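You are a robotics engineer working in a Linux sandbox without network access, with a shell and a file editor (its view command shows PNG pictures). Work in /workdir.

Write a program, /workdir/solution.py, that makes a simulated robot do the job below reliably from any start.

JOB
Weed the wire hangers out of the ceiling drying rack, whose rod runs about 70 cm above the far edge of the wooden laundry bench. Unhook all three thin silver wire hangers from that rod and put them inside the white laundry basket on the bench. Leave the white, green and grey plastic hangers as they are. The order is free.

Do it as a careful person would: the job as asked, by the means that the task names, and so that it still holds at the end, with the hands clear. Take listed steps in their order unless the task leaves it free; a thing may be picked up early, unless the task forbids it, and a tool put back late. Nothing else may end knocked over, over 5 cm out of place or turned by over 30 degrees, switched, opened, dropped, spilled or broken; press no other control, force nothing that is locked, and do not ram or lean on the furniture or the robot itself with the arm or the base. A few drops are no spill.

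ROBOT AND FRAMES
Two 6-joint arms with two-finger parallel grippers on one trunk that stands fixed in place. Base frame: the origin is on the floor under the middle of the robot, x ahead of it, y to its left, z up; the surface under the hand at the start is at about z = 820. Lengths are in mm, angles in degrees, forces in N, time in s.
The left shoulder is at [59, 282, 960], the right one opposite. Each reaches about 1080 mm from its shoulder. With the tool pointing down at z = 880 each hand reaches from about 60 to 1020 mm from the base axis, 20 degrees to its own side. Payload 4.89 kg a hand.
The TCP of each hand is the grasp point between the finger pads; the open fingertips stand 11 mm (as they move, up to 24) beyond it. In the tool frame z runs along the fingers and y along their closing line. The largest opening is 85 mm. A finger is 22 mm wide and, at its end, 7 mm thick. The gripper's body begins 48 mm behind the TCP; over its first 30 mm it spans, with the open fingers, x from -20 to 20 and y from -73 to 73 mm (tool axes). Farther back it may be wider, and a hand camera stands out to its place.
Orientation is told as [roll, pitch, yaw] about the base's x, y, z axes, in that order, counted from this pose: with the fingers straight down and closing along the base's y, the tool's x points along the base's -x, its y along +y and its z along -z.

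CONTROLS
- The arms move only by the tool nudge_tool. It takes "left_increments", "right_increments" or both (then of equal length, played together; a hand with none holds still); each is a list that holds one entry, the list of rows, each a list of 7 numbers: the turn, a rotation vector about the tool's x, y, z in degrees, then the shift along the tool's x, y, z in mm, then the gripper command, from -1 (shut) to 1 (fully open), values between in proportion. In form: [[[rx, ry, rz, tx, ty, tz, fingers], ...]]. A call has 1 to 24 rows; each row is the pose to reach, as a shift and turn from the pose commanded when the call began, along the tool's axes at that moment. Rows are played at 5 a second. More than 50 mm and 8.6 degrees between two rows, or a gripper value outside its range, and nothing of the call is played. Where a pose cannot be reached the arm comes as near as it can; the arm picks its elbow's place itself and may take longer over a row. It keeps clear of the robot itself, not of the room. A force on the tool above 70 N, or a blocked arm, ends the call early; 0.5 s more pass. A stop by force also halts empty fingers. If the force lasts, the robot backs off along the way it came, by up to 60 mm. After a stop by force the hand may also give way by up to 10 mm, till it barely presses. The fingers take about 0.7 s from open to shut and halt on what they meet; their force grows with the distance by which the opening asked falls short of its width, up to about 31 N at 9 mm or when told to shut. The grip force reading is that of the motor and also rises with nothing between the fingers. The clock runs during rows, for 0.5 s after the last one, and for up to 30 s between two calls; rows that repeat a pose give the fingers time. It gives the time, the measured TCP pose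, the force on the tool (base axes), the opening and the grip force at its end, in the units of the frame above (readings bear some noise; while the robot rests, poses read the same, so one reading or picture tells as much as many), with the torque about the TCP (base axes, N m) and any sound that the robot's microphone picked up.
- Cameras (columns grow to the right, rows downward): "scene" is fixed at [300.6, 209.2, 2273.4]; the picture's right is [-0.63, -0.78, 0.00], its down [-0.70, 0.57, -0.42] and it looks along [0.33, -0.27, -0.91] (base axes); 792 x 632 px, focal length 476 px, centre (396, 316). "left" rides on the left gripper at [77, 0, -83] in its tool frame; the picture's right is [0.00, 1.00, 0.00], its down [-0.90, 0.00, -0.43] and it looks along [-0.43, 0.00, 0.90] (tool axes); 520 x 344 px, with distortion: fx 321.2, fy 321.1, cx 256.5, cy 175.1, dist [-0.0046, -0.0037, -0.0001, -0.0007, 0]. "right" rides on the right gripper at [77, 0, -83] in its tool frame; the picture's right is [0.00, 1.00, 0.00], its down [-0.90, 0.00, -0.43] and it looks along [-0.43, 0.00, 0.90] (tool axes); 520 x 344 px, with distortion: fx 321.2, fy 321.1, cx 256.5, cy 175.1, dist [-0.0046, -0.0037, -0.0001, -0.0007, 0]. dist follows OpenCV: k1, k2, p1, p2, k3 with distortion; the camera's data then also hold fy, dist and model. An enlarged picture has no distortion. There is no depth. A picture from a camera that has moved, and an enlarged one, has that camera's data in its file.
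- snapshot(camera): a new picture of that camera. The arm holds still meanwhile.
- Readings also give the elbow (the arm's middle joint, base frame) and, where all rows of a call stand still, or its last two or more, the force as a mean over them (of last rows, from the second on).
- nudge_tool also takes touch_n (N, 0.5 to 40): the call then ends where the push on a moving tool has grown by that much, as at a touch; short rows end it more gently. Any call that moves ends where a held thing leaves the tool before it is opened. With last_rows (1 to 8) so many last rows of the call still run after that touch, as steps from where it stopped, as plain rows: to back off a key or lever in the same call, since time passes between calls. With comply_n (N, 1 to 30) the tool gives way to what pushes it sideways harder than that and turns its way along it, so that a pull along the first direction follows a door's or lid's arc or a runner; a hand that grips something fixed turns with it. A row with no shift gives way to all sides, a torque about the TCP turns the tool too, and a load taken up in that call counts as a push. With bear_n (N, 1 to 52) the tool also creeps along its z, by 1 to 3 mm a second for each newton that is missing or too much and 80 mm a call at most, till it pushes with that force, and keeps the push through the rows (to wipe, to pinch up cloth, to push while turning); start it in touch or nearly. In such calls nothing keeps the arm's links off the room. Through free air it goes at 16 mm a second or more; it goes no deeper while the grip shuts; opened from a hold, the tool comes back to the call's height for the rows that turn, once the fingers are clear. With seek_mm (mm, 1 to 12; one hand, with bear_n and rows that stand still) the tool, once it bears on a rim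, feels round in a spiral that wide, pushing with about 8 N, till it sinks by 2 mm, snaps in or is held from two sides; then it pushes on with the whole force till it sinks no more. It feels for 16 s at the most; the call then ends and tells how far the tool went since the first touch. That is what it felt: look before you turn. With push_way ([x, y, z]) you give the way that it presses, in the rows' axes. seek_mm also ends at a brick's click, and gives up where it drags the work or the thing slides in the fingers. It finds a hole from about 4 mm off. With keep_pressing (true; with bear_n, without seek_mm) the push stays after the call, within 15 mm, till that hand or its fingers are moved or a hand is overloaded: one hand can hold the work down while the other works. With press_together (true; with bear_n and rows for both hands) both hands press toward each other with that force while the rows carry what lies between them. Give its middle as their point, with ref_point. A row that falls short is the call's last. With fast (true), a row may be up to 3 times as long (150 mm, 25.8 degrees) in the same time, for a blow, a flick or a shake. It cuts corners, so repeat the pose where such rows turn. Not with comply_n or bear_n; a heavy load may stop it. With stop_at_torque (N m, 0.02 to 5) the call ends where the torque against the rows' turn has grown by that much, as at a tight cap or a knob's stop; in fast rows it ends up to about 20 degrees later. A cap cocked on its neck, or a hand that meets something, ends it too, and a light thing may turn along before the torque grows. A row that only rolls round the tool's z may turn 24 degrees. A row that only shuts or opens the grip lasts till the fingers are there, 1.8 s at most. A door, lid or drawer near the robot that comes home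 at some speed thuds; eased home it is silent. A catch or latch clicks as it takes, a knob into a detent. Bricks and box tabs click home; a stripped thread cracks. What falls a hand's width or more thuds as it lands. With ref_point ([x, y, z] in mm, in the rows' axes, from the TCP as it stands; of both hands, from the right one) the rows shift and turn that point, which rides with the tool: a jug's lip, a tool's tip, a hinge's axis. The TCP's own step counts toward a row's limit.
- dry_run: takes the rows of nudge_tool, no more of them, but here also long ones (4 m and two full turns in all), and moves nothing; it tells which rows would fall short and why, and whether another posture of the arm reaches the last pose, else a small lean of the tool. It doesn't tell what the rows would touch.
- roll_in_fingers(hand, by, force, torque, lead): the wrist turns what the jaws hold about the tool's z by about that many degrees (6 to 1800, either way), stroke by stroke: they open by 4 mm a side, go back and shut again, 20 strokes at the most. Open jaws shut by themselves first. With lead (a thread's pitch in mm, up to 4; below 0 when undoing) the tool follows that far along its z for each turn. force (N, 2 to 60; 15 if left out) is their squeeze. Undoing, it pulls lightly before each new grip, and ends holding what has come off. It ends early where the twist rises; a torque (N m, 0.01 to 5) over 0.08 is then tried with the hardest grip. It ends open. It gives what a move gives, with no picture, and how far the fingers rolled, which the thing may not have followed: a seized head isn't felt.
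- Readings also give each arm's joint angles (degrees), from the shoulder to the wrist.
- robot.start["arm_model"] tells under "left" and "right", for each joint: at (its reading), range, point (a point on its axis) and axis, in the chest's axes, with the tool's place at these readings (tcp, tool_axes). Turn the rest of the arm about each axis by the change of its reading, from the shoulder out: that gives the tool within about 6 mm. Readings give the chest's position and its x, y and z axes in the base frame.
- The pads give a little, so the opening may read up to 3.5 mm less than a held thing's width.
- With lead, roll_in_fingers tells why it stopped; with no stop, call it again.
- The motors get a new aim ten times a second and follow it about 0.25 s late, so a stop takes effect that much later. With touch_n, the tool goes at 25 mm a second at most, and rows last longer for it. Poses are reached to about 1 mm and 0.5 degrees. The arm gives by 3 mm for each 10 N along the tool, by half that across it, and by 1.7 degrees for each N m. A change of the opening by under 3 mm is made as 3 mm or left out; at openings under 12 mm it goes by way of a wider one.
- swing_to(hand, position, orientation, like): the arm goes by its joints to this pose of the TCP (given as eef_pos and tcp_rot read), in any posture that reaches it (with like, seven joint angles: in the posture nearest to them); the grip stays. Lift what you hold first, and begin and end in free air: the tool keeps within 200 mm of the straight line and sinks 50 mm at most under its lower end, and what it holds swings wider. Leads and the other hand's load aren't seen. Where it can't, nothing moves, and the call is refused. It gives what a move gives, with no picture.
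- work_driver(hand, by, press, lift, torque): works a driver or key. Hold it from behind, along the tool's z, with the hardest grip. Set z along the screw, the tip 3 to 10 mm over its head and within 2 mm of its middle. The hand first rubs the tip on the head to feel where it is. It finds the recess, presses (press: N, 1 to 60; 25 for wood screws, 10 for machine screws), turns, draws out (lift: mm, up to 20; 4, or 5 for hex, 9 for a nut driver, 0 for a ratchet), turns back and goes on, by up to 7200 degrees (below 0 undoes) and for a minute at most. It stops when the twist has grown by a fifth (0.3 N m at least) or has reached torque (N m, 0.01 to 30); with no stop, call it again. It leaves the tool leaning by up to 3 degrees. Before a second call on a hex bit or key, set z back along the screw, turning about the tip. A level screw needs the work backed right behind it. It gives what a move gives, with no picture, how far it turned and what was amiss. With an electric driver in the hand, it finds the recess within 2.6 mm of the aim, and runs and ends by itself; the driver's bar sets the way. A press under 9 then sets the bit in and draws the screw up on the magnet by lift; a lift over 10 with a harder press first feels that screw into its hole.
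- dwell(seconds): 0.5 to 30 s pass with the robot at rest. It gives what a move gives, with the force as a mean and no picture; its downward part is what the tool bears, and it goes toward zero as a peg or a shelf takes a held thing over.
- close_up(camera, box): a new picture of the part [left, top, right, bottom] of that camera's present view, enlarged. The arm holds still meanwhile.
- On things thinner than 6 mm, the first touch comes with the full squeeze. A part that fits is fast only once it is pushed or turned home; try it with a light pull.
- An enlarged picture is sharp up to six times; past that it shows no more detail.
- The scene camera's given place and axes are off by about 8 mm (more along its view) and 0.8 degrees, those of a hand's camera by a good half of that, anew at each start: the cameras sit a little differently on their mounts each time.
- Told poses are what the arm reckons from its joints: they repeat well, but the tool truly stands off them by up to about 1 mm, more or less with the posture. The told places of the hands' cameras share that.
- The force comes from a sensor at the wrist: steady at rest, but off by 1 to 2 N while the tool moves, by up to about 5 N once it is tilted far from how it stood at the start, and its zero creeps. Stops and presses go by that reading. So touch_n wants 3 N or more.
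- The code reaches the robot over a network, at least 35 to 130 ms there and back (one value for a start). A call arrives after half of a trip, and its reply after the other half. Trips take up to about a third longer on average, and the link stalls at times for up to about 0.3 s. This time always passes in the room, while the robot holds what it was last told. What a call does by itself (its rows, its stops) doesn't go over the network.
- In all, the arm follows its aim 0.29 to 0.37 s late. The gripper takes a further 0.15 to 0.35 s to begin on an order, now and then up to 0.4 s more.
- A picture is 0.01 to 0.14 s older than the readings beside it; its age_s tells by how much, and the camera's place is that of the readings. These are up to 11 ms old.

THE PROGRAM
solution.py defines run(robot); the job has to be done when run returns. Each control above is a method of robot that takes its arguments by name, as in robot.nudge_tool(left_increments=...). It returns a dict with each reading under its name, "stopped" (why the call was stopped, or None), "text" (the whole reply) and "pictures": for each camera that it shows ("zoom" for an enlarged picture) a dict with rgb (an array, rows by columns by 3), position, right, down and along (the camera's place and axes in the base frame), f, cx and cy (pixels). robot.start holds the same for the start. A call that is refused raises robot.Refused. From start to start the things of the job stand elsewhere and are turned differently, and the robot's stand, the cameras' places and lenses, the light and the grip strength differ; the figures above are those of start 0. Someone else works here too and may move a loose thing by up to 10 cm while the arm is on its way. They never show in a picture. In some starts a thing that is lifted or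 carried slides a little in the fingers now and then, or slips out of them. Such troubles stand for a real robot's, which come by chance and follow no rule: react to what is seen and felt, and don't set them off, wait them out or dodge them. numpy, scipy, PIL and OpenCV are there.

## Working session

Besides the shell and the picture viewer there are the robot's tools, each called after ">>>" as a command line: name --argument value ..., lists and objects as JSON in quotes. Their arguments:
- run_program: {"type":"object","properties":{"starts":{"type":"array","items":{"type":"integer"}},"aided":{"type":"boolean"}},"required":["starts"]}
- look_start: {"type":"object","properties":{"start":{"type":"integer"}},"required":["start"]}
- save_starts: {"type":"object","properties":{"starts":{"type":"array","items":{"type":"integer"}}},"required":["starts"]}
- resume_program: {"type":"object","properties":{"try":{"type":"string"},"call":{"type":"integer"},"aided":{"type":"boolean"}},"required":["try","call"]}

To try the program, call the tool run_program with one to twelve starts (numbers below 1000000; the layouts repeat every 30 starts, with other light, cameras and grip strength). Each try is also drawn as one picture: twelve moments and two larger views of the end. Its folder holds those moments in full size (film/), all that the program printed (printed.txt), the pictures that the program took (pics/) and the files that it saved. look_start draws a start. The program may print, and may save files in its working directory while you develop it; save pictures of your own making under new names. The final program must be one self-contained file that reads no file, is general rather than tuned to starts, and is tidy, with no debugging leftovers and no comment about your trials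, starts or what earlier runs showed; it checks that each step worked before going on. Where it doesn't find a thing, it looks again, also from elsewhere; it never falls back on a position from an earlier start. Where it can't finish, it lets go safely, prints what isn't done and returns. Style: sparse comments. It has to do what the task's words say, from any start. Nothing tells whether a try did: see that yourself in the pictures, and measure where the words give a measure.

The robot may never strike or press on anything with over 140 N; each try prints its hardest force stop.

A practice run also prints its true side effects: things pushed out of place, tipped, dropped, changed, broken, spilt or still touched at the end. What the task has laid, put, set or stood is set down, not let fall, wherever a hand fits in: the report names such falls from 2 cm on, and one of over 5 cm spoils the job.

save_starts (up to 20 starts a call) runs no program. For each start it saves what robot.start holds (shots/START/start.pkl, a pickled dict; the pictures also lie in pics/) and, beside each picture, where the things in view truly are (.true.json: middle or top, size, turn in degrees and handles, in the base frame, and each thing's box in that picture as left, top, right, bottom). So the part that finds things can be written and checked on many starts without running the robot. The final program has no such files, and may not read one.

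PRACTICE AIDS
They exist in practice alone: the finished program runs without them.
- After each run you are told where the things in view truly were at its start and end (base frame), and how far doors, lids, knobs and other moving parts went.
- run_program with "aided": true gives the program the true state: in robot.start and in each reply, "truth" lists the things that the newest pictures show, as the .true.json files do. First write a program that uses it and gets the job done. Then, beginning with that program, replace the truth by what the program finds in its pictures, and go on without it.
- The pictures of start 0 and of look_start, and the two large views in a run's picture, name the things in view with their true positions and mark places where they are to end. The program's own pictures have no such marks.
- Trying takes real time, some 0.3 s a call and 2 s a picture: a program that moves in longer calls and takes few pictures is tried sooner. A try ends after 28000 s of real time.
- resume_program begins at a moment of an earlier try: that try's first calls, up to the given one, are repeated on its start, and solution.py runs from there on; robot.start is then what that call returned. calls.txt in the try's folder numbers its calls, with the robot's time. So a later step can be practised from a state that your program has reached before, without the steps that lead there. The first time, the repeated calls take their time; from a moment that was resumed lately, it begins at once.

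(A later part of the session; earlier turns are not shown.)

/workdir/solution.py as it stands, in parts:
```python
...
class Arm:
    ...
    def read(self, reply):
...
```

```bash
cd /workdir && mkdir -p old/exp35 && cp p?.py old/exp35/ && cp old/v6/p?.py . && ./mk.sh final && wc solution.py && cat mk.sh && cat solution.py | sed -n 1,330p
```

```text
974 solution.py
  974  5668 44319 solution.py
#!/bin/sh
cd /workdir
if [ "$1" = final ]; then cat p1.py p2.py p3.py p4.py p5.py | grep -v '#DBG' > solution.py; else cat p1.py p2.py p3.py p4.py p5.py dev.py > solution.py; fi
python -c "import ast;ast.parse(open('solution.py').read())" && wc -l solution.py
"""Moves the wire hangers from the drying rack into the laundry basket. Poses are 4x4 matrices; mm and degrees."""
import itertools
from functools import cached_property
from types import SimpleNamespace

import cv2
import numpy as np
from scipy.ndimage import gaussian_filter, gaussian_filter1d, maximum_filter
from scipy.signal import fftconvolve
from scipy.spatial.transform import Rotation as Rot

X, Y, Z = np.eye(3)
DOWN = np.diag([-1.0, 1.0, -1.0])
BENCH_Z = 820.0
FLOOR_Z, RIM_Z = BENCH_Z + 4, BENCH_Z + 270
ROD_RADIUS = 11.5
OPEN = 85.0


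class Trouble(Exception):
    pass


# ---------------------------------------------------------------- geometry

def first(entry):
    return entry[0]


def unit(v):
    v = np.asarray(v, float)
    return v / np.maximum(np.linalg.norm(v, axis=-1, keepdims=True), 1e-9)


def pose(p=(0, 0, 0), R=None):
    T = np.eye(4)
    T[:3, 3] = p
    if R is not None:
        T[:3, :3] = R
    return T


def shift(x=0.0, y=0.0, z=0.0):
    return pose((x, y, z))


def turn(axis, deg, about=(0, 0, 0)):
    R = Rot.from_rotvec(axis * deg, degrees=True).as_matrix()
    return pose(about - R @ about, R)


def inv(T):
    return np.linalg.inv(T)


def apply(T, points):
    return np.asarray(points) @ np.swapaxes(T[..., :3, :3], -1, -2) + T[..., None, :3, 3]


def difference(A, B):
    D = inv(A) @ B
    return np.r_[Rot.from_matrix(D[:3, :3]).as_rotvec(degrees=True), D[:3, 3]]


def offset(d):
    return pose(d[3:], Rot.from_rotvec(d[:3], degrees=True).as_matrix())


def apart(A, B):
    d = difference(A, B)
    return np.linalg.norm(d[3:]), np.linalg.norm(d[:3])


def line(start, goals, mm, deg):
    poses = []
    for goal in goals:
        length, angle = apart(start, goal)
        n = int(max(1, np.ceil(length / mm), np.ceil(angle / deg)))
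        poses += [start @ offset(difference(start, goal) * k / n) for k in range(1, n + 1)]
        start = goal
    return poses


def level(az, el=0.0):
    """Fingers toward that bearing and elevation, closing sideways, camera on top."""
    return turn(Z, az) @ turn(Y, -90 - el) @ pose(R=DOWN) @ turn(Z, 180)


def basket_gap(basket, balls):
    p = apply(inv(basket), balls[:, :3])
    height = np.clip(p[:, 2], FLOOR_Z, RIM_Z - 9)
    t = (height - FLOOR_Z) / (RIM_Z - FLOOR_Z)
    lip = 9.0 * (t > 0.85)
    q = np.abs(p[:, :2]) - np.column_stack([156 + 28 * t, 61 + 28 * t])
    side = np.linalg.norm(np.maximum(q, 0), axis=1) + np.minimum(q.max(1), 0) - 88 - lip
    return (np.hypot(side, p[:, 2] - height) - lip - balls[:, 3]).min()


def ball_gap(a, b):
    return (np.linalg.norm(a[:, None, :3] - b[:, :3], axis=2) - a[:, None, 3] - b[:, 3]).min()


def resample(corners, step):
    """Points along a polyline, and its direction at each."""
    corners = np.asarray(corners, float)
    along = np.r_[0, np.cumsum(np.linalg.norm(np.diff(corners, axis=0), axis=1))]
    cuts = np.linspace(0, along[-1], max(2, round(along[-1] / step) + 1))
    p = np.column_stack([np.interp(cuts, along, c) for c in corners.T])
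    return (p[1:] + p[:-1]) / 2, unit(p[1:] - p[:-1])


def curves(polylines, step):
    return [np.vstack(part) for part in zip(*(resample(c, step) for c in polylines))]


# A hanger's frame: origin in the middle of its bar, x along the bar, z toward the hook.
HALF = [(0, 0), (195, 0), (200, 1), (207, 5), (210, 13), (208, 24), (200, 37), (187, 48.5), (170, 57.5), (150, 62),
        (140, 59.5), (129, 53.5), (120, 58), (100, 68), (60, 83), (20, 98), (10, 104), (4, 116), (0, 122)]
HOOK = [(0, 122), (0, 133), (10, 142), (20, 152), (24, 164), (23, 175), (17, 185), (9, 189.5), (0, 191),
        (-9, 189), (-17, 184), (-23, 174), (-25, 164), (-23, 156)]
LUG = [(136, -2), (136, -14), (143, -23), (152, -25), (160, -23), (165, -18), (165, -12)]
ROD_V, RING_V, FOOT_V = 177.0, 167.0, -27.0


def flat(outline, sign):
    return [(sign * u, 0, v) for u, v in outline]


BODY = [flat(part, sign) for part in (HALF, LUG) for sign in (-1, 1)]
HULL = curves(BODY + [flat(HOOK, 1)], 24)[0]
RING, PIVOT = (0, 0, RING_V), (-200, 0, 25)
SAGGED_HULL = np.vstack([HULL, apply(turn(Y, 13, PIVOT), HULL[HULL[:, 2] < 20])])


def hanger_balls(H, hull=HULL):
    return np.column_stack([apply(H, hull), np.full(len(hull), 5.0)])


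# ---------------------------------------------------------------- arms

class Kinematics:
    def __init__(self, start, side):
        m = {k: np.array(v, float) for k, v in start["arm_model"][side].items()}
        chest = pose(start["chest position"], np.transpose(start["chest axes"]))
        self.at = m["at"]
        self.limits = m["range"].T + np.outer([3, -3], m["range"][:, 1] > 0)
        self.point = apply(chest, m["point"])
        self.axis = unit(m["axis"] @ chest[:3, :3].T)
        self.tool = chest @ pose(m["tcp"], Rot.from_matrix(m["tool_axes"].T).as_matrix())
        self.inward = -1.0 if side == "left" else 1.0
        self.bend = -self.inward
        self.hull = HULL if side == "left" else SAGGED_HULL

    def forward(self, q):
        turns = Rot.from_rotvec(self.axis * np.radians(q - self.at)[:, None]).as_matrix()
        R, t = np.eye(3), np.zeros(3)
        points, axes = [], []
        for p, a, T in zip(self.point, self.axis, turns):
            points.append(R @ p + t)
            axes.append(R @ a)
            t = t + R @ (p - T @ p)
            R = R @ T
        return pose(t, R) @ self.tool, np.array(points), np.array(axes)

    def inverse(self, goal, q):
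        q = np.array(q, float)
        for _ in range(40):
            T, points, axes = self.forward(q)
            err = np.r_[goal[:3, 3] - T[:3, 3], 200 * Rot.from_matrix(goal[:3, :3] @ T[:3, :3].T).as_rotvec()]
            if np.linalg.norm(err) < 0.5:
                return q
            J = np.vstack([np.cross(axes, T[:3, 3] - points).T, 200 * axes.T])
            dq = np.degrees(np.linalg.solve(J.T @ J + 25 * np.eye(7), J.T @ err))
            q = np.clip(q + dq * min(1, 20 / np.abs(dq).max()), *self.limits)
        return None

    def posture(self, goal):
        """Joint angles for a pose, elbow up and the wrist bent to the side that this arm works with."""
        wrist = apply(goal, [(0, 0, -242)])[0] - self.point[0]
        bearing = np.arctan2(self.inward * wrist[1], wrist[0]) - np.arcsin(min(1, 134 / np.hypot(*wrist[:2])))
        q = np.array([np.degrees(bearing), 0, 0, 90, 90, 90, 0.0])
        across = self.forward(q)[2][1]
        along = self.bend * goal[:3, 2]
        q[4] = (np.degrees(np.arctan2(along @ np.cross(across, Z), -along[2])) + 166) % 360 - 76
        q[5] = self.bend * np.degrees(np.arccos(np.clip(self.inward * goal[:3, 2] @ across, -1, 1)))
        T, points, axes = self.forward(q)
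        if np.linalg.norm(points[4] + goal[:3, 3] - T[:3, 3] - points[0]) > 806:
            return None
        q[6] = difference(T, goal)[2] * np.sign(axes[6] @ T[:3, 2])
        return self.inverse(goal, np.clip(q, *self.limits))

    def balls(self, q, load=None):
        """Spheres (x, y, z, radius) that cover the links, the hand and a hanger held at `load`."""
        T, p, a = self.forward(q)
        across = self.inward * a[1]
        h = apply(T, [(0, 0, -262), (0, 0, -85), (0, -45, -60), (0, 45, -60), (40, 0, -110), (77, 0, -95),
                      (0, 0, -30), (0, 0, 0)])
        links = [(p[0], p[1] + 20 * across, 72, 4), (p[1], p[3] + 131 * across, 47, 30),
                 (p[3] + 145 * across, p[3], 60, 4), (p[3], p[4], 60, 18),
                 (p[4] - 28 * across, p[5], 50, 7), (p[5] + 0.2 * (p[5] - p[6]), p[6], 46, 6), (h[0], h[1], 42, 8),
                 (h[2], h[3], 28, 3), (h[4], h[5], 30, 2), (h[6], h[7], 22, 2)]
        balls = [np.column_stack([np.linspace(s, e, n), np.full(n, r)]) for s, e, r, n in links]
        return np.vstack(balls if load is None else balls + [hanger_balls(T @ load, self.hull)])


class Arm:
    def __init__(self, robot, side):
        self.robot, self.side = robot, side
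        self.kin = Kinematics(robot.start, side)
        self.read(robot.start)
        self.opening = OPEN
        self.load = None
        self.mount = camera_mount(robot.start["pictures"][side], self.tool)

    def read(self, reply):
        s = self.side
        R = Rot.from_euler("xyz", reply[s + "_tcp_rot"], degrees=True).as_matrix()
        self.tool = pose(reply[s + "_eef_pos"], R @ DOWN)
        self.q = np.array(reply[s + "_joint angles"], float)
        self.width = reply[s + "_grip_width"]
        if self.width < 1.5:
            self.load = None

    def play(self, poses, **options):
        """True if the tool got to the last of the poses."""
        command = 2 * self.opening / OPEN - 1
        for k in range(0, len(poses), 24):
            part = poses[k:k + 24]
            rows = [difference(self.tool, T).tolist() + [command] for T in part]
            reply = self.robot.nudge_tool(**{self.side + "_increments": [rows]}, **options)
            self.read(reply)
            mm, deg = apart(self.tool, part[-1])
            if reply["stopped"] or mm > 15 or deg > 5:
                return False
        return True

    def rest(self):
        self.read(self.robot.dwell(seconds=0.8))

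    def attempt(self, *goals, mm=40.0, deg=7.0, **options):
        return self.play(line(self.tool, goals, mm, deg), **options)

    def move(self, *goals, **options):
        if not self.attempt(*goals, **options):
            raise Trouble(f"the {self.side} arm was stopped on its way")

    def fingers(self, opening):
        self.opening = opening
        self.play([self.tool] * 2)

    def nearest(self, poses):
        return int(np.argmin([apart(self.tool, T)[0] for T in poses]))

    def spans_hook(self):
        return 46 < self.width < 58

    def look(self):
        return View(self.robot.snapshot(camera=self.side)["pictures"][self.side], self.mount)

    def balls(self):
        return self.kin.balls(self.q, self.load)


# ---------------------------------------------------------------- seeing

def rounded_box(a, b, r, z):
    t = np.radians(np.arange(0, 91, 10))
    arc = np.column_stack([a - r + r * np.cos(t), b - r + r * np.sin(t), np.full(len(t), z)])
    return np.vstack([arc, arc[::-1] * (-1, 1, 1), arc * (-1, -1, 1), arc[::-1] * (1, -1, 1), arc[:1]])


def model(polylines, step, wire=False):
    points, tangents = curves(polylines, step)
    return SimpleNamespace(points=points, tangents=tangents, wire=wire)


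def pad_edges(side):
    face, inner, outer = 42.5 * side, 44.1 * side, 49.3 * side
    return [[(11, inner, -24), (11, inner, 7)], [(11, outer, -24), (11, outer, 7)], [(9, face, 10.8), (-9, face, 10.8)],
            [(-10.5, face, -20), (-10.5, face, 9)]] + 3 * [[(11, inner, 8), (11, outer, 8)]]


PADS = model(pad_edges(1) + pad_edges(-1), 2)
RIM = model([rounded_box(290, 195, 105, RIM_Z), rounded_box(272, 177, 88, RIM_Z)], 8)
SKETCH, FRAME = model(BODY, 12, wire=True), model(BODY, 6, wire=True)
ENDS = [flat(HALF[2:8], s) for s in (1, -1)]
NECKS = {s: model([flat([(4, 137), (18, 150)], s)], 2, wire=True) for s in (1, -1)}
HANGERS = {s: model(BODY + 3 * ENDS + 2 * [flat(HOOK, s)], 5, wire=True) for s in (1, -1)}


class View:
    def __init__(self, picture, mount=np.eye(4)):
        self.pose = pose(picture["position"], np.transpose([picture[k] for k in ("right", "down", "along")])) @ mount
        self.eye = self.pose[:3, 3]
        self.f, self.centre = picture["f"], np.array([picture["cx"], picture["cy"]]) - 0.5
        rgb = np.asarray(picture["rgb"], np.float32)
        size = rgb.shape[1::-1]
        if picture.get("dist") is not None:
            lens = np.array([[self.f, 0, self.centre[0]], [0, self.f, self.centre[1]], [0, 0, 1]])
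            maps = cv2.initUndistortRectifyMap(lens, np.array(picture["dist"], float), None, lens, size, cv2.CV_32F)
            rgb = cv2.remap(rgb, *maps, cv2.INTER_CUBIC, borderMode=cv2.BORDER_REPLICATE).clip(0)
        self.size = np.array(size)
        grey = rgb.mean(2)
        self.grey = np.log(grey + 0.3 * np.median(grey) + 1)

    def project(self, points):
        p = (points - self.eye) @ self.pose[:3, :3]
        scale = self.f / np.maximum(p[..., 2], 20)
        return p[..., :2] * scale[..., None] + self.centre, scale

    def inside(self, uv, border=3):
        return ((uv > border) & (uv < self.size - 1 - border)).all(-1)

    def sample(self, uv, image=None):
        rows = uv.reshape(-1, uv.shape[-2], 2).astype(np.float32)
        image = self.grey if image is None else image
        parts = [cv2.remap(image, rows[k:k + 30000], None, cv2.INTER_LINEAR, borderMode=cv2.BORDER_REPLICATE)
                 for k in range(0, len(rows), 30000)]
        return np.vstack(parts).reshape(uv.shape[:-1] + image.shape[2:])

    @cached_property
    def lines(self):
        """For each of twelve directions, how much a thin line stands out near each pixel."""
        pixels = np.dstack(np.meshgrid(*map(np.arange, self.size)))
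        maps = []
        for angle in np.arange(12) * np.pi / 12:
            along, normal = np.array([[np.cos(angle), np.sin(angle)], [-np.sin(angle), np.cos(angle)]])
            g = sum(self.sample(pixels + k * along) for k in (-3, -1.5, 0, 1.5, 3)) / 5
            a, b = (self.sample(pixels + k * normal, g) for k in (-3, 3))
            raw = np.maximum(np.abs(g - (a + b) / 2) - 0.6 * np.abs(a - b), 0)
```

```bash
cd /workdir && sed -n 330,660p solution.py
```

```text
            raw = np.maximum(np.abs(g - (a + b) / 2) - 0.6 * np.abs(a - b), 0)
            near = maximum_filter(raw / (raw + 0.08), 3)
            near = gaussian_filter(near, 1.3) - gaussian_filter(near, 8)
            maps.append(near / (near.std() + 0.02))
        return np.array(maps)

    def across(self, shape, T, reach):
        """Evidence (0 to 1) for a wire or an edge at steps to either side of each point of a shape."""
        points = apply(T, shape.points)
        uv, scale = self.project(points)
        ahead = self.project(apply(T, shape.points + shape.tangents))[0] - uv
        along = unit(ahead)
        normal = along[..., ::-1] * (1, -1)
        step = np.maximum(scale, 0.6) if shape.wire else np.full_like(scale, 0.6)
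        cut = uv[..., None, :] + (normal * step[..., None])[..., None, :] * np.arange(-reach - 4, reach + 5)[:, None]
        g = sum(self.sample(cut + k * along[..., None, :]) for k in (-2, 0, 2)) / 3
        if shape.wire:
            middle, spread = (g[..., 8:] + g[..., :-8]) / 2, np.abs(g[..., 8:] - g[..., :-8])
            raw = sum(np.abs(g[..., k:k - 8] - middle) for k in (3, 4, 5)) / 3 - 0.6 * spread
        else:
            raw = 0.5 * np.abs(g[..., 5:-3] - g[..., 3:-5])
        raw = np.maximum(raw, 0)
        weight = np.minimum(np.linalg.norm(ahead, axis=-1) / scale, 1) * self.inside(uv)
        return raw / (raw + 0.06), weight, uv, normal / step[..., None]


def support(views, shape, T, slack=2):
    """How much better the pictures show a shape at T than just beside it."""
    total = mass = 0
    for view in views:
        evidence, weight = view.across(shape, T, 8)[:2]
        gain = evidence[..., 8 - slack:9 + slack].max(-1) - evidence[..., [0, 1, -2, -1]].mean(-1)
        total, mass = total + (gain * weight).sum(-1), mass + weight.sum(-1)
    return total / np.maximum(mass, 0.15 * len(shape.points))


def fit(views, shape, T, spread, about=(0, 0, 0)):
    """The pose near T that the pictures show best; spread is its likely error, as in difference()."""
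    rng = np.random.default_rng(0)
    spread = np.asarray(spread, float)

    def at(x):
        return T @ pose(about) @ offset(x * spread) @ inv(pose(about))

    x, cov = np.zeros(6), np.eye(6)
    for count in (4000, 1500, 800, 500, 400, 400):
        tries = rng.multivariate_normal(np.zeros(6), cov, count).astype(np.float32)
        tries[0] = 0
        score, mass = 0, 1e-6
        for view in views:
            evidence, weight, uv, normal = view.across(shape, at(x), 50)
            seen = weight > 0.05
            if not seen.any():
                continue
            slope = np.float32([((view.project(apply(at(x + d), shape.points))[0] - uv) * normal).sum(1)[seen] * 100
                                for d in np.eye(6) / 100])
            moves = tries @ slope
            evidence = gaussian_filter1d(evidence[seen], 0.6 + 0.12 * moves.std(), axis=1)
            cells = np.stack([moves + 50, np.broadcast_to(np.float32(range(seen.sum())), moves.shape)], -1)
            score, mass = score + view.sample(cells, evidence) @ weight[seen], mass + weight.sum()
        strain = (x + tries) ** 2 * (spread > 0)
        best = tries[np.argsort(0.002 * strain.sum(1) + (strain > 16).sum(1) - score / mass)[:30]]
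        x, cov = x + best[0], 1.3 * np.cov(best.T) + 0.03 * cov
    return at(x)


def search_plane(views, shape, z, span, cell=5.0):
    """Likely poses of a shape that lies level at height z over the bench, the best first."""
    xs, ys = np.arange(-50, 1000, cell), np.arange(-850, 850, cell)
    ground = np.dstack([*np.meshgrid(xs, ys, indexing="ij"), np.full((len(xs), len(ys)), z)])
    field = 0
    for view in views:
        uv = view.project(ground)[0]
        g = view.sample(uv, cv2.GaussianBlur(view.grey, None, 1.0))
        slope = (cv2.Sobel(g, -1, 0, 1) + 1j * cv2.Sobel(g, -1, 1, 0)) / 8
        field = field + view.inside(uv) * slope ** 2 / (np.abs(slope) ** 2 + 0.03 ** 2)
    field = gaussian_filter(field, 1.2) - gaussian_filter(field, 7)
    half = int(np.linalg.norm(shape.points[:, :2], axis=1).max() / cell) + 2
    scores = []
    for yaw in range(0, span, 3):
        stamp = np.zeros((2 * half + 1,) * 2, np.complex64)
        cells = np.round(apply(turn(Z, yaw), shape.points)[:, :2] / cell).astype(int)
        np.add.at(stamp, tuple((half - cells).T), -(apply(turn(Z, yaw), shape.tangents) @ (1, -1j, 0)) ** 2)
        scores.append(fftconvolve(field, stamp, "same").real)
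    return [shift(xs[i], ys[j]) @ turn(Z, 3 * k) for k, i, j in peaks(np.array(scores), 9)[:20]]


def camera_mount(picture, tool):
    """The error of a hand camera's given pose, from where it shows the open fingers."""
    view = View(picture)
    return inv(view.pose) @ tool @ inv(fit([view], PADS, tool, (0.4, 0.4, 0.4, 5, 5, 5))) @ view.pose


def best_fit(views, shape, guesses, spread, about=(0, 0, 0)):
    poses = [fit(views, shape, T, spread, about) for T in guesses]
    return max(((support(views, shape, T), T) for T in poses), key=first)


def baskets_in(views, guesses):
    return [fit(views, RIM, T, (0, 0, 2.5, 15, 15, 0)) for T in guesses[:6]]


def rod_places(views):
    """Where (x, z) a dark rod may run across in front of the robot, the best first."""
    grid = np.stack(np.meshgrid(np.arange(740, 1160, 3.0), np.arange(1400, 1620, 2.0), np.arange(-380, 0, 20.0),
                                indexing="ij"), -1)[..., [0, 2, 1]]
    score = 0
    for view, side in itertools.product(views, (-1, 1)):
        out = side * unit(np.cross(Y, grid - view.eye))
        inner, outer = (view.sample(view.project(grid + r * out)[0]) for r in (ROD_RADIUS - 4, ROD_RADIUS + 4))
        score = score + np.tanh(3 * (outer - inner)).mean(-1)
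    return [grid[i, j, 0, ::2] for i, j in peaks(score, 11)]


def peaks(score, size):
    cells = np.argwhere(score == maximum_filter(score, size))
    return cells[np.argsort(-score[tuple(cells.T)])]


def scan(views, shape, poses):
    """A quick, forgiving score for a wire shape at each of many poses."""
    total = 0
    for view in views:
        uv, scale = view.project(apply(poses, shape.points))
        ahead = view.project(apply(poses, shape.points + shape.tangents))[0] - uv
        bins = np.round(np.arctan2(ahead[..., 1], ahead[..., 0]) * 12 / np.pi).astype(int) % 12
        u, v = np.moveaxis(np.clip(np.round(uv), 0, view.size - 1).astype(int), -1, 0)
        weight = view.inside(uv) * np.minimum(np.linalg.norm(ahead, axis=-1) / scale, 1)
        total = total + np.sqrt(0.05 + np.maximum((view.lines[bins, v, u] * weight).mean(-1), -0.05))
    return total / len(views)


def hangers_on(views, rod):
    """The wire hangers on a rod at (x, z), the surest first; hook is 1 where a hook opens toward the robot, else -1."""
    places = np.array([shift(rod[0], y, rod[1] - ROD_V) for y in range(-620, 300, 3)])
    poses = places[:, None] @ np.array([turn(Z, yaw) for yaw in np.arange(-45, 46, 1.5)])
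    guesses = [poses[i, j] for i, j in peaks(scan(views, SKETCH, poses), 9)[:8]]
    fits = [fit(views, FRAME, H, (0.5, 0.5, 1.5, 4, 4, 4)) for H in guesses]
    scores = [np.sort([support([view], FRAME, H) for view in views])[:2 * len(views) // 3].mean() for H in fits]
    found = []
    for score, H in sorted(zip(scores, fits), key=first, reverse=True):
        if score > 0.35 and all(abs(H[1, 3] - other.pose[1, 3]) > 10 for other in found):
            vote = sum(s * support([view], NECKS[s], H, 1) for view in views for s in NECKS)
            found.append(SimpleNamespace(pose=H, hook=1 if vote > 0 else -1, sure=abs(vote) > 0.8))
    return found


def hanger_in(view, basket):
    """Whether a wire hanger lies on the floor of the basket."""
    places = np.array([basket @ shift(x, y, FLOOR_Z + 2) for x in range(-54, 55, 6) for y in range(-72, 73, 6)])
    yaws = [side + yaw for side in (0, 180) for yaw in range(-36, 37, 3)]
    turns = np.array([turn(Z, yaw) @ turn(X, -90) @ shift(z=-60) for yaw in yaws])
    poses = (places[:, None] @ turns).reshape(-1, 4, 4)
    guesses = poses[np.argsort(scan([view], SKETCH, poses))[-5:]]
    return best_fit([view], FRAME, guesses, (0, 2, 0, 5, 2, 5))[0] > 0.27


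# ---------------------------------------------------------------- planning

END_GRIP = shift(-164, 0, 60) @ level(0, 24) @ shift(z=-5)
WATCH, HOVER = shift(-65, 0, -120), shift(z=45)
LEAN, LANDING_TILT = 18.0, 8.0
PARK = pose((155, -280, 1630)) @ level(0, 70) @ shift(z=242)
STANDBY = pose((380, 300, 1390), DOWN)
TRUNK = np.array([(-85, 0, z, 30) for z in range(1000, 1400, 50)] + [(-90, y, 1470, 95) for y in (-80, 0, 80)])


def hook_grip(skew=0.0, twist=0.0):
    """The tool in the hanger's frame: jaws across the hook, the hand leaning away from its camera."""
    return pose(RING) @ turn(Z, twist) @ turn(Y, skew) @ turn(X, -LEAN) @ turn(Z, 90) @ pose(R=DOWN)


def tipping(foot, grip, tipped=80, lean=0, slant=0, steps=1):
    """Tool poses that tip a hanger over its lower edge while the hook swivels about an axis of that slant."""
    axis = turn(Y, slant)[:3, 0]
    return [foot @ shift(y=drag) @ turn(X, -a) @ shift(z=-FOOT_V) @ turn(axis, a - b + LEAN, RING) @ grip
            for a, b, drag in np.linspace((LANDING_TILT, LANDING_TILT + LEAN, 0), (tipped, lean, 6), steps + 1)]


def around_end(H, angle, swivel):
    """The fingertips to both sides of the end of a hanger that has gone by `angle` of its swivel."""
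    return H @ turn(Z, angle) @ turn(Z, swivel - angle, PIVOT) @ shift(z=-8) @ END_GRIP @ shift(z=-35)


def unhooking(H, hook):
    """Tool poses that take the hook up, over the rod, down beside it and away."""
    aside = 47 if hook > 0 else 56
    path = [(0, 0), (0, 14), (0, 17), (4, 26), (11, 34), (24, 46), (40, 45), (aside, 28), (aside, -42)]
    return [H @ shift(hook * u, 0, v) @ END_GRIP for u, v in path] + [H @ shift(-65, 0, -45) @ END_GRIP]


def looking(eye, target):
    """The tool, camera on top, that shows the target a little above the fingers."""
    d = np.subtract(target, eye)
    az, el = np.degrees([np.arctan2(d[1], d[0]), np.arctan2(d[2], np.hypot(*d[:2]))])
    return pose(eye) @ level(az, el + 18) @ shift(-77, 0, 83)


def upright(p):
    return pose(p[:3]) @ turn(Z, p[3]) @ turn(Y, p[4]) @ turn(X, p[5])


def bearings(H):
    return np.r_[H[:3, 3], Rot.from_matrix(H[:3, :3]).as_euler("ZYX", degrees=True)]


class Room:
    def __init__(self):
        self.basket = None
        self.rod = None

    def gap(self, balls, other=None, rack=True):
        gaps = [ball_gap(balls, TRUNK)]
        if self.basket is not None:
            gaps.append(basket_gap(self.basket, balls))
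        if self.rod is not None and rack:
            d = self.rod - (240, 213) - balls[:, [0, 2]]
            gaps.append((np.linalg.norm(np.maximum(d, 0), axis=1) + np.minimum(d.max(1), 0) - balls[:, 3]).min())
        if other is not None:
            gaps.append(ball_gap(balls, other) - 15)
        return min(gaps)

    def follow(self, kin, q, poses, load=None, bent=0, **options):
        """The least clearance along these poses, with the elbow that far bent, and the joint angles at their end."""
        least, bent = np.inf, min(bent, q[3] - 1)
        for T in poses:
            q, before = kin.inverse(T, q), q
            if q is None or q[3] < bent or np.abs(q - before).max() > 45:
                return -np.inf, before
            least = min(least, self.gap(kin.balls(q, load), **options))
        return least, q

    def route(self, arm, goal, other):
        kin = arm.kin
        q = kin.posture(goal)
        if q is None:
            raise Trouble(f"the {arm.side} hand cannot reach its goal")

        def by_joints(a, b):
            return [kin.forward(v)[0] for v in np.linspace(a, b, int(np.abs(b - a).max() / 7) + 2)[1:]]

        def ways():
            if arm.q[5] * q[5] > 0 and abs(q[6] - arm.q[6]) < 170:
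                yield line(arm.tool, [goal], 40, 7)
            yield by_joints(arm.q, q)
            for swing, lift, fold in ((0, -15, 0), (0, 0, -20), (0, -25, 15), (0, -20, -15), (20, -10, 0)):
                via = (arm.q + q) / 2 + [swing, lift, 0, fold, 0, 0, 0]
                yield by_joints(arm.q, via) + by_joints(via, q)

        wanted = min([35] + [self.gap(kin.balls(v, arm.load), other) - 3 for v in (arm.q, q)])
        best = (-np.inf, None)
        for way in ways():
            best = max(best, (self.follow(kin, arm.q, way, arm.load, other=other)[0], way), key=first)
            if best[0] >= wanted:
                break
        if best[0] < min(wanted - 5, 0):
            raise Trouble(f"the {arm.side} arm has no free way")
        return best[1][:-1] + [goal]

    def carry(self, kin, q, start, goal, other=None):
        """A way on which the hanger keeps hanging straight, turned whichever way round the wrist allows."""
        grip, a, b = hook_grip(), bearings(start), bearings(goal)
        short = (b[3] - a[3] + 180) % 360 - 180
        ways = []
        for spin, sink, part in itertools.product((short, short - 360 * np.sign(short)), (0, 35), (1, 0.6, 0.3, 0)):
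            b[3] = a[3] + spin
            low = np.r_[a[:3] - sink * Z, a[3], 0, 0] if sink else a
            spun = np.r_[low[:3] + part * (b - low)[:3], b[3], part * b[4:]]
            way = [upright(p) @ grip for s, e in ((a, low), (low, spun), (spun, b))
                   for p in np.linspace(s, e, int(np.linalg.norm((e - s) / np.repeat([30, 7], 3))) + 2)[1:]]
            gap = self.follow(kin, q, way, inv(grip), other=other, bent=16)[0]
            ways.append((gap, way))
            if gap > 20:
                break
        return max(ways, key=first)

    def way_down(self, kin, q, foot, grip, slants):
        """How flat the arm has room to lay the hanger, best about the first of the slants."""
        ways = []
        for tipped in range(82, 49, -4):
            for lean, slant in itertools.product((0, -7, -14, -21), slants):
                gap = self.follow(kin, q, tipping(foot, grip, tipped, lean, slant, 4), bent=12)[0]
                score = 3 * min(gap, 6) + min(gap, 14) + 0.1 * gap + tipped - 0.4 * abs(slant - slants[0])
                ways.append((score, gap, (tipped, lean, slant)))
            if max(ways)[1] > 14:
                break
        return max(ways)

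    def landing(self, arm, foot, hook, skew, twist):
        """The skew to land with, as near to the given one as the arm has room for, and the way down from there."""
        choices = (foot, np.linspace(skew, 0, int(abs(skew) / 3) + 2)), (foot @ turn(Z, -twist), (-6, -3, 0, 3, 6))
        for spot, skews in choices:
            plans = []
            for tried in skews:
                grip, slant = hook_grip(tried, twist), hook * (5.5 if hook * tried > -7 else -4)
                stand = tipping(spot, grip)[0]
                gap, q = self.follow(arm.kin, arm.q, line(arm.tool, [HOVER @ stand, stand], 40, 7), bent=12)
                if gap < 0:
                    continue
                score, gap, how = self.way_down(arm.kin, q, spot, grip, [slant, slant / 2, 0])
                if gap > 0:
                    plans.append((score - abs(tried - skew), tried, tipping(spot, grip, *how, 24)))
            if plans:
                return max(plans, key=first)[1:]
        raise Trouble("the floor of the basket is out of reach")

    def swivel_plan(self, kin, H, hook):
        """How far to turn a hanger on its hook so that the upper arm stays clear of the basket."""
        plans = []
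        for angle in (0, 7, -7, -14, -21):
            T = H @ turn(Z, angle)
            q = kin.posture(T @ END_GRIP)
            if q is not None and (angle == 0 or -22 < bearings(T)[3] < 6):
                gap = self.follow(kin, q, unhooking(T, hook)[-4:], rack=False)[0]
                plans.append((min(gap, 14) - 0.1 * abs(angle), gap, angle))
        _, gap, angle = max(plans, default=(0, -np.inf, 0))
        if gap < -25:
            raise Trouble("a hanger is out of reach")
        return angle

    def retreat(self, arm, H, other):
        """Out of the rack and down, for a hanger that hung at H."""
        ways = []
        for yaw, aside in ((0, -20), (-10, -20), (-20, -20), (-20, 20), (10, -20)):
            places = [shift(-170, -20, -60), shift(-300, aside, -120) @ turn(Z, yaw) @ turn(Y, 12)]
            way = line(arm.tool, [H @ T @ END_GRIP for T in places], 25, 5)
            gap = self.follow(arm.kin, arm.q, way[1:], inv(END_GRIP), other=other, rack=False)[0]
            ways.append((min(gap, 22), way))
        return max(ways, key=first)[1]

    def lay_plan(self, kin):
```

```bash
cd /workdir && sed -n 660,980p solution.py; awk 'length>120{print FILENAME": "FNR}' solution.py; grep -n 'note(\|truth\|open(' solution.py; python -m pyflakes solution.py 2>&1 | head
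```

```text
    def lay_plan(self, kin):
        """How a hanger that hangs from this arm enters the basket, lands on edge and is tipped flat."""
        plans, grip = [], hook_grip()
        for along, side in itertools.product((0, 20, -20, 32, -32), (0, 180)):
            if plans and abs(along) > 20:
                break
            spot = turn(Z, side) @ shift(along, -102 + 0.5 * abs(along), FLOOR_Z)
            foot = self.basket @ spot
            landing = tipping(foot, grip)[0]
            q = kin.posture(landing)
            if q is None:
                continue
            ways_in = []
            for tilt in (0, 12, -12, 22, -22, 30, -30):
                entry = foot @ shift(tilt, 30, RIM_Z - FLOOR_Z + 62 + 2.6 * abs(tilt)) @ turn(Y, tilt)
                way = line(landing, [HOVER @ landing, entry @ grip], 60, 10)
                gap, end = self.follow(kin, q, way)
                gap = min([gap] + [self.gap(hanger_balls(T @ inv(grip))) + 12 for T in way])
                ways_in.append((min(gap, 22) + 0.3 * min(end[3], 35) - 0.05 * abs(tilt), gap, entry, end[6]))
            score_in, gap_in, entry, wrist = max(ways_in, key=first)
            score_down, gap_down, _ = self.way_down(kin, q, foot, grip, [0])
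            if min(gap_in, gap_down) > 0:
                score = score_in + score_down - 0.2 * abs(along) - 0.025 * abs(wrist)
                plans.append((score, SimpleNamespace(spot=spot, entry=entry, wrist=wrist)))
        if not plans:
            raise Trouble("the floor of the basket is out of reach")
        return max(plans, key=first)[1]

    def meeting(self, giver, taker, lay, held):
        """Where a hanger that is held by its end changes hands."""
        plans = []
        places = itertools.product((380, 430, 480), (10, 80, 150, 220), (1215, 1260), (30, 45, 60, 75), (12, 22, 32))
        for x, y, z, yaw, pitch in places:
            H = upright((x, y, z, yaw, pitch, 0))
            give, take = H @ held, H @ hook_grip()
            qg, qt = giver.posture(give), taker.posture(take @ WATCH)
            if qg is None or qt is None or qg[5] > -30 or abs(qt[6]) > 150:
                continue
            gap, q = self.follow(taker, qt, [take @ WATCH, take], other=giver.balls(qg))
            gap = min(gap, self.gap(giver.balls(qg, inv(held))), self.follow(giver, qg, [give @ shift(z=-110)])[0])
            if gap > 5:
                cost = 0.05 * abs(q[6] - lay.wrist) + 0.2 * pitch + 0.01 * y
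                plans.append((min(gap, 35) + 0.3 * min(qt[3], 35) - cost, H, q))
        for wanted, (_, H, q) in itertools.product((15, 0), sorted(plans, key=first, reverse=True)[:25]):
            if self.carry(taker, q, H, lay.entry)[0] > wanted:
                return H
        raise Trouble("the hands have no place to meet")


# ---------------------------------------------------------------- the job

WANTED, SETBACKS = 3, 8
RACK_EYES = [[(500, -150, 1590), (480, -60, 1385), (480, -285, 1330)],
             [(480, -265, 1520), (490, -110, 1500), (490, -25, 1325)]]
BENCH_LOOKS = [(240, 230, 1420, 0), (450, 190, 1340, -30), (300, 290, 1400, 50)]
AJAR = 28.0


class Job:
    """The right hand unhooks each hanger by its end; the left takes it by the hook and lays it down."""

    def __init__(self, robot):
        self.robot = robot
        self.giver, self.taker = Arm(robot, "right"), Arm(robot, "left")
        self.room = Room()
        self.hook = self.lay = self.meeting = None
        self.laid = 0

    def other(self, arm):
        return (self.taker if arm is self.giver else self.giver).balls()

    def go(self, arm, goal, **pace):
        arm.move(*self.room.route(arm, goal, self.other(arm)), **pace)

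    def find_basket(self):
        arms = self.giver, self.taker
        near = [View(self.robot.start["pictures"][arm.side], arm.mount) for arm in arms]
        for x, y, z, yaw in BENCH_LOOKS:
            for arm, side in zip(arms, (-1, 1)):
                arm.move(shift(x, side * y, z) @ turn(Z, side * yaw) @ pose(R=DOWN))
                near.append(arm.look())
            far = [View(self.robot.snapshot(camera="scene")["pictures"]["scene"])]
            fits = baskets_in(near, search_plane(near + far, RIM, RIM_Z, 180))
            scores = [support(near, RIM, T, 3) + 0.5 * best_fit(far, RIM, [T], (0, 0, 1, 12, 12, 0))[0] for T in fits]
            if max(scores) > 0.35:
                self.room.basket = fits[np.argmax(scores)]
                return
        raise Trouble("the basket was not found")

    def basket_moved(self, view):
        before = self.room.basket
        guesses = [T for T in search_plane([view], RIM, RIM_Z, 180) if apart(before, T)[0] < 120]
        fits = baskets_in([view], [before] + guesses)
        scores = [support([view], RIM, T, 3) + 0.04 * (k == 0) for k, T in enumerate(fits)]
        if max(scores) > 0.2:
            self.room.basket = fits[np.argmax(scores)]
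        mm, deg = apart(before, self.room.basket)
        return mm > 15 or deg > 4

    def survey(self):
        """The rightmost wire hanger on the rod."""
        arm, room, missing = self.giver, self.room, WANTED - self.laid
        views, found = [], []
        for eyes in RACK_EYES:
            for goal in (looking(eye, (900, -210, 1410)) for eye in eyes):
                q = arm.kin.posture(goal)
                if q is not None and room.gap(arm.kin.balls(q)) > 5:
                    self.go(arm, goal)
                    views.append(arm.look())
            if len(views) < 2:
                continue
            for rod in rod_places(views)[:4] if room.rod is None else [room.rod]:
                found = max(hangers_on(views, rod)[:missing], found, key=len)
                if len(found) == missing:
                    break
            if found:
                found.sort(key=lambda hanger: hanger.pose[1, 3])
                room.rod = np.mean([hanger.pose[[0, 2], 3] for hanger in found], axis=0) + (0, ROD_V)
            if len(found) == missing and found[0].sure:
                break
        if not found:
            raise Trouble("no wire hanger was found on the rod")
        return found[0]

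    def grasp(self, hanger, swivel):
        """Take the near end, after swivelling the hanger between the half-open fingers if need be."""
        arm = self.giver
        way = [around_end(hanger.pose, angle, swivel) for angle in np.linspace(0, swivel, abs(swivel) // 2 + 1)]
        hanger.pose = hanger.pose @ turn(Z, swivel)
        arm.opening = AJAR
        arm.move(way[0] @ shift(z=-50), mm=20)
        arm.move(*way, hanger.pose @ END_GRIP, mm=12)
        arm.fingers(0)
        if not 1.5 < arm.width < 6:
            raise Trouble("the right hand missed a hanger")

    def unhook(self, hanger):
        arm = self.giver
        way = line(arm.tool, unhooking(hanger.pose, hanger.hook), 5, 5)
        if not arm.play(way, touch_n=10):
            arm.move(*way[arm.nearest(way)::-1])
            raise Trouble("a hanger did not come off the rod")
        arm.load, self.hook = inv(END_GRIP), hanger.hook
        arm.move(*self.room.retreat(arm, hanger.pose, self.other(arm)))

    def fetch(self):
        giver, taker, room = self.giver, self.taker, self.room
        giver.opening = taker.opening = OPEN
        self.go(taker, STANDBY)
        hanger = self.survey()
        self.lay = room.lay_plan(taker.kin)
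        self.meeting = room.meeting(giver.kin, taker.kin, self.lay, END_GRIP)
        swivel = room.swivel_plan(giver.kin, hanger.pose, hanger.hook)
        self.go(taker, self.meeting @ hook_grip() @ WATCH)
        self.go(giver, shift(-115) @ around_end(hanger.pose, 0, swivel))
        score, hanger.pose = best_fit([giver.look()], HANGERS[hanger.hook], [hanger.pose], (0.3, 0, 1, 0, 4, 1))
        if score < 0.3:
            raise Trouble("a hanger is no longer where it was seen")
        try:
            self.grasp(hanger, swivel)
            self.unhook(hanger)
        finally:
            if giver.load is None:
                giver.fingers(AJAR)
                giver.attempt(giver.tool @ shift(z=-85), shift(-70) @ giver.tool @ shift(z=-85), mm=15)

    def hand_over(self):
        giver, taker, room = self.giver, self.taker, self.room
        shape, grip = HANGERS[self.hook], hook_grip()
        taker.opening = OPEN
        self.go(giver, self.meeting @ inv(giver.load), mm=30, deg=6)
        views = []
        for aside in (-50, 0):
            self.go(taker, self.meeting @ grip @ WATCH @ shift(aside))
            views.append(taker.look())
        guesses = [self.meeting @ turn(Y, sag, PIVOT) for sag in range(-6, 31, 6)]
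        score, H = best_fit(views, shape, guesses, (1, 3, 1, 5, 3, 5), PIVOT)
        way = line(taker.tool, [H @ grip @ shift(z=-70), H @ grip], 40, 7)
        gap = room.follow(taker.kin, taker.q, way, other=giver.kin.balls(giver.q))[0]
        if score < 0.25:
            self.meeting = shift(-15, 15) @ self.meeting
            raise Trouble("the hanger in the right hand was not seen")
        if gap < 5:
            giver.load = inv(giver.tool) @ H
            self.meeting = room.meeting(giver.kin, taker.kin, self.lay, inv(giver.load))
            self.go(taker, STANDBY)
            raise Trouble("a hanger has sagged in the right hand")
        for back in (70, 25):
            taker.move(H @ grip @ shift(z=-back), mm=25)
            views.append(taker.look())
            H = fit(views, shape, H, (1, 2, 1, 3, 2, 4), RING)
        taker.move(H @ grip, mm=15)
        taker.fingers(0)
        if not taker.spans_hook():
            taker.fingers(OPEN)
            taker.move(taker.tool @ shift(z=-70))
            raise Trouble("the left hand missed a hook")
        giver.fingers(AJAR)
        giver.load, taker.load = None, inv(grip)
        giver.move(giver.tool @ shift(z=-110))
        giver.opening = OPEN

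    def check_hold(self):
        """See how the hanger has rolled and twisted in the left hand; gives these two angles and the view."""
        arm = self.taker
        if not arm.spans_hook():
            raise Trouble("a hanger has slipped in the left hand")
        view = arm.look()
        guesses = [arm.tool @ arm.load @ turn(Y, roll, RING) for roll in (0, -10, 10)]
        score, H = best_fit([view], HANGERS[self.hook], guesses, (3, 4, 2, 1, 3, 2), RING)
        if score > 0.25:
            arm.load = inv(arm.tool) @ H
        return np.degrees(np.arcsin([arm.load[1, 2], -arm.load[1, 1]])), view

    def bring(self):
        arm, room = self.taker, self.room
        self.go(self.giver, PARK)
        self.check_hold()
        for _ in range(3):
            gap, way = room.carry(arm.kin, arm.q, arm.tool @ inv(hook_grip()), self.lay.entry, self.other(arm))
            if gap < 0:
                raise Trouble("the left arm has no free way to the basket")
            arm.move(*way)
            angles, view = self.check_hold()
            if not self.basket_moved(view):
                return angles
            self.lay = room.lay_plan(arm.kin)
        raise Trouble("the basket does not stay in its place")

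    def land(self, foot, skew, twist):
        """Stand the hanger on the basket's floor and square the grip; gives the way that tips it flat from there."""
        arm = self.taker
        for _ in range(3):
            planned, arc = self.room.landing(arm, foot, self.hook, skew, twist)
            arm.move(HOVER @ arc[0], mm=30, deg=5)
            arm.attempt(shift(z=-12) @ arc[0], mm=2, touch_n=3)
            if arm.tool[2, 3] > arc[0][2, 3] + 12:
                arm.attempt(arc[0], mm=2, touch_n=10)
            rise = arm.tool[2, 3] - arc[0][2, 3]
            skew, twist = self.check_hold()[0]
            if abs(skew - planned) < 3.5:
                break
        if not -2 < skew * self.hook < 7:
            planned = 4 * self.hook
        foot = pose(foot[:3, 3]) @ turn(Z, bearings(arm.tool @ arm.load)[3])
        arc = self.room.landing(arm, foot, self.hook, planned, twist)[1]
        arm.attempt(shift(z=rise) @ arc[0], deg=1.5)
        return [shift(z=rise * (1 - 0.6 * k / 24)) @ T for k, T in enumerate(arc)]

    def tip(self, arc):
        arm = self.taker
        arm.attempt(*arc[:12])
        for force in (4, 8):
            reached = arm.nearest(arc)
            if reached > 21 or not arm.spans_hook() or arm.attempt(*arc[reached + 1:], touch_n=force):
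                break
            arm.rest()
        arm.fingers(70)
        arm.load = None
        arm.attempt(arm.tool @ shift(z=-60))

    def put_away(self):
        arm = self.taker
        skew, twist = self.bring()
        foot = self.room.basket @ self.lay.spot @ shift(y=5 - 5 * self.laid)
        try:
            self.tip(self.land(foot, skew, twist))
        except Trouble:
            if arm.load is not None:
                raise
            print("A hanger slipped out of the left hand on its way down into the basket.")
        finally:
            arm.move(self.lay.entry @ hook_grip())
        if not hanger_in(arm.look(), self.room.basket):
            raise Trouble("the hanger that was put in the basket was not seen there")
        self.laid += 1

    def let_go(self, arm):
        """Lower a held hanger till it touches or the arm has no more room, and open."""
        way, q, top = [], arm.q, arm.tool
        for T in line(top, [shift(z=BENCH_Z + 80 - top[2, 3]) @ top], 5, 5):
            gap, q = self.room.follow(arm.kin, q, [T], other=self.other(arm), rack=False)
            if gap < 5:
                break
            way.append(T)
        arm.play(way, touch_n=4)
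        arm.fingers(OPEN)
        arm.load = None
        arm.attempt(arm.tool @ shift(z=-60), touch_n=10)

    def next_step(self):
        if self.room.basket is None:
            return self.find_basket
        if self.taker.load is not None:
            return self.put_away
        return self.fetch if self.giver.load is None else self.hand_over


def run(robot):
    job, setbacks = Job(robot), 0
    while job.laid < WANTED and setbacks < SETBACKS:
        try:
            job.next_step()()
        except (Trouble, robot.Refused) as trouble:
            print(f"Setback: {trouble}.")
            setbacks += 1
            job.giver.rest()
            job.taker.rest()
    for arm in job.giver, job.taker:
        if arm.load is not None:
            job.let_go(arm)
    if job.laid < WANTED:
        print(f"Not done: {WANTED - job.laid} of the {WANTED} wire hangers could not be laid in the basket.")
    else:
        print(f"Done: all {WANTED} wire hangers lie in the basket.")
python3.13: No module named pyflakes
```

```bash
cd /workdir && cat > /tmp/unused.py <<'E'
import ast,collections,re
src=open('solution.py').read()
t=ast.parse(src)
for f in ast.walk(t):
    if isinstance(f,ast.FunctionDef):
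        st=set();ld=set()
        for n in ast.walk(f):
            if isinstance(n,ast.Name):
                (st if isinstance(n.ctx,ast.Store) else ld).add(n.id)
        args={a.arg for a in f.args.args}
        u=(st|args)-ld-{'_','self'}
        if u: print(f.name,u)
words=collections.Counter(re.findall(r'\w+',src))
for n in ast.walk(t):
    if isinstance(n,(ast.FunctionDef,ast.ClassDef)) and words[n.name]<2: print('unused',n.name)
for n in t.body:
    if isinstance(n,ast.Assign):
        for m in ast.walk(n.targets[0]):
            if isinstance(m,ast.Name) and words[m.id]<2: print('unused',m.id)
E
python /tmp/unused.py; md5sum solution.py
```

```text
d3403941c0cd09a40b7aa67eb81dde6b  solution.py
```

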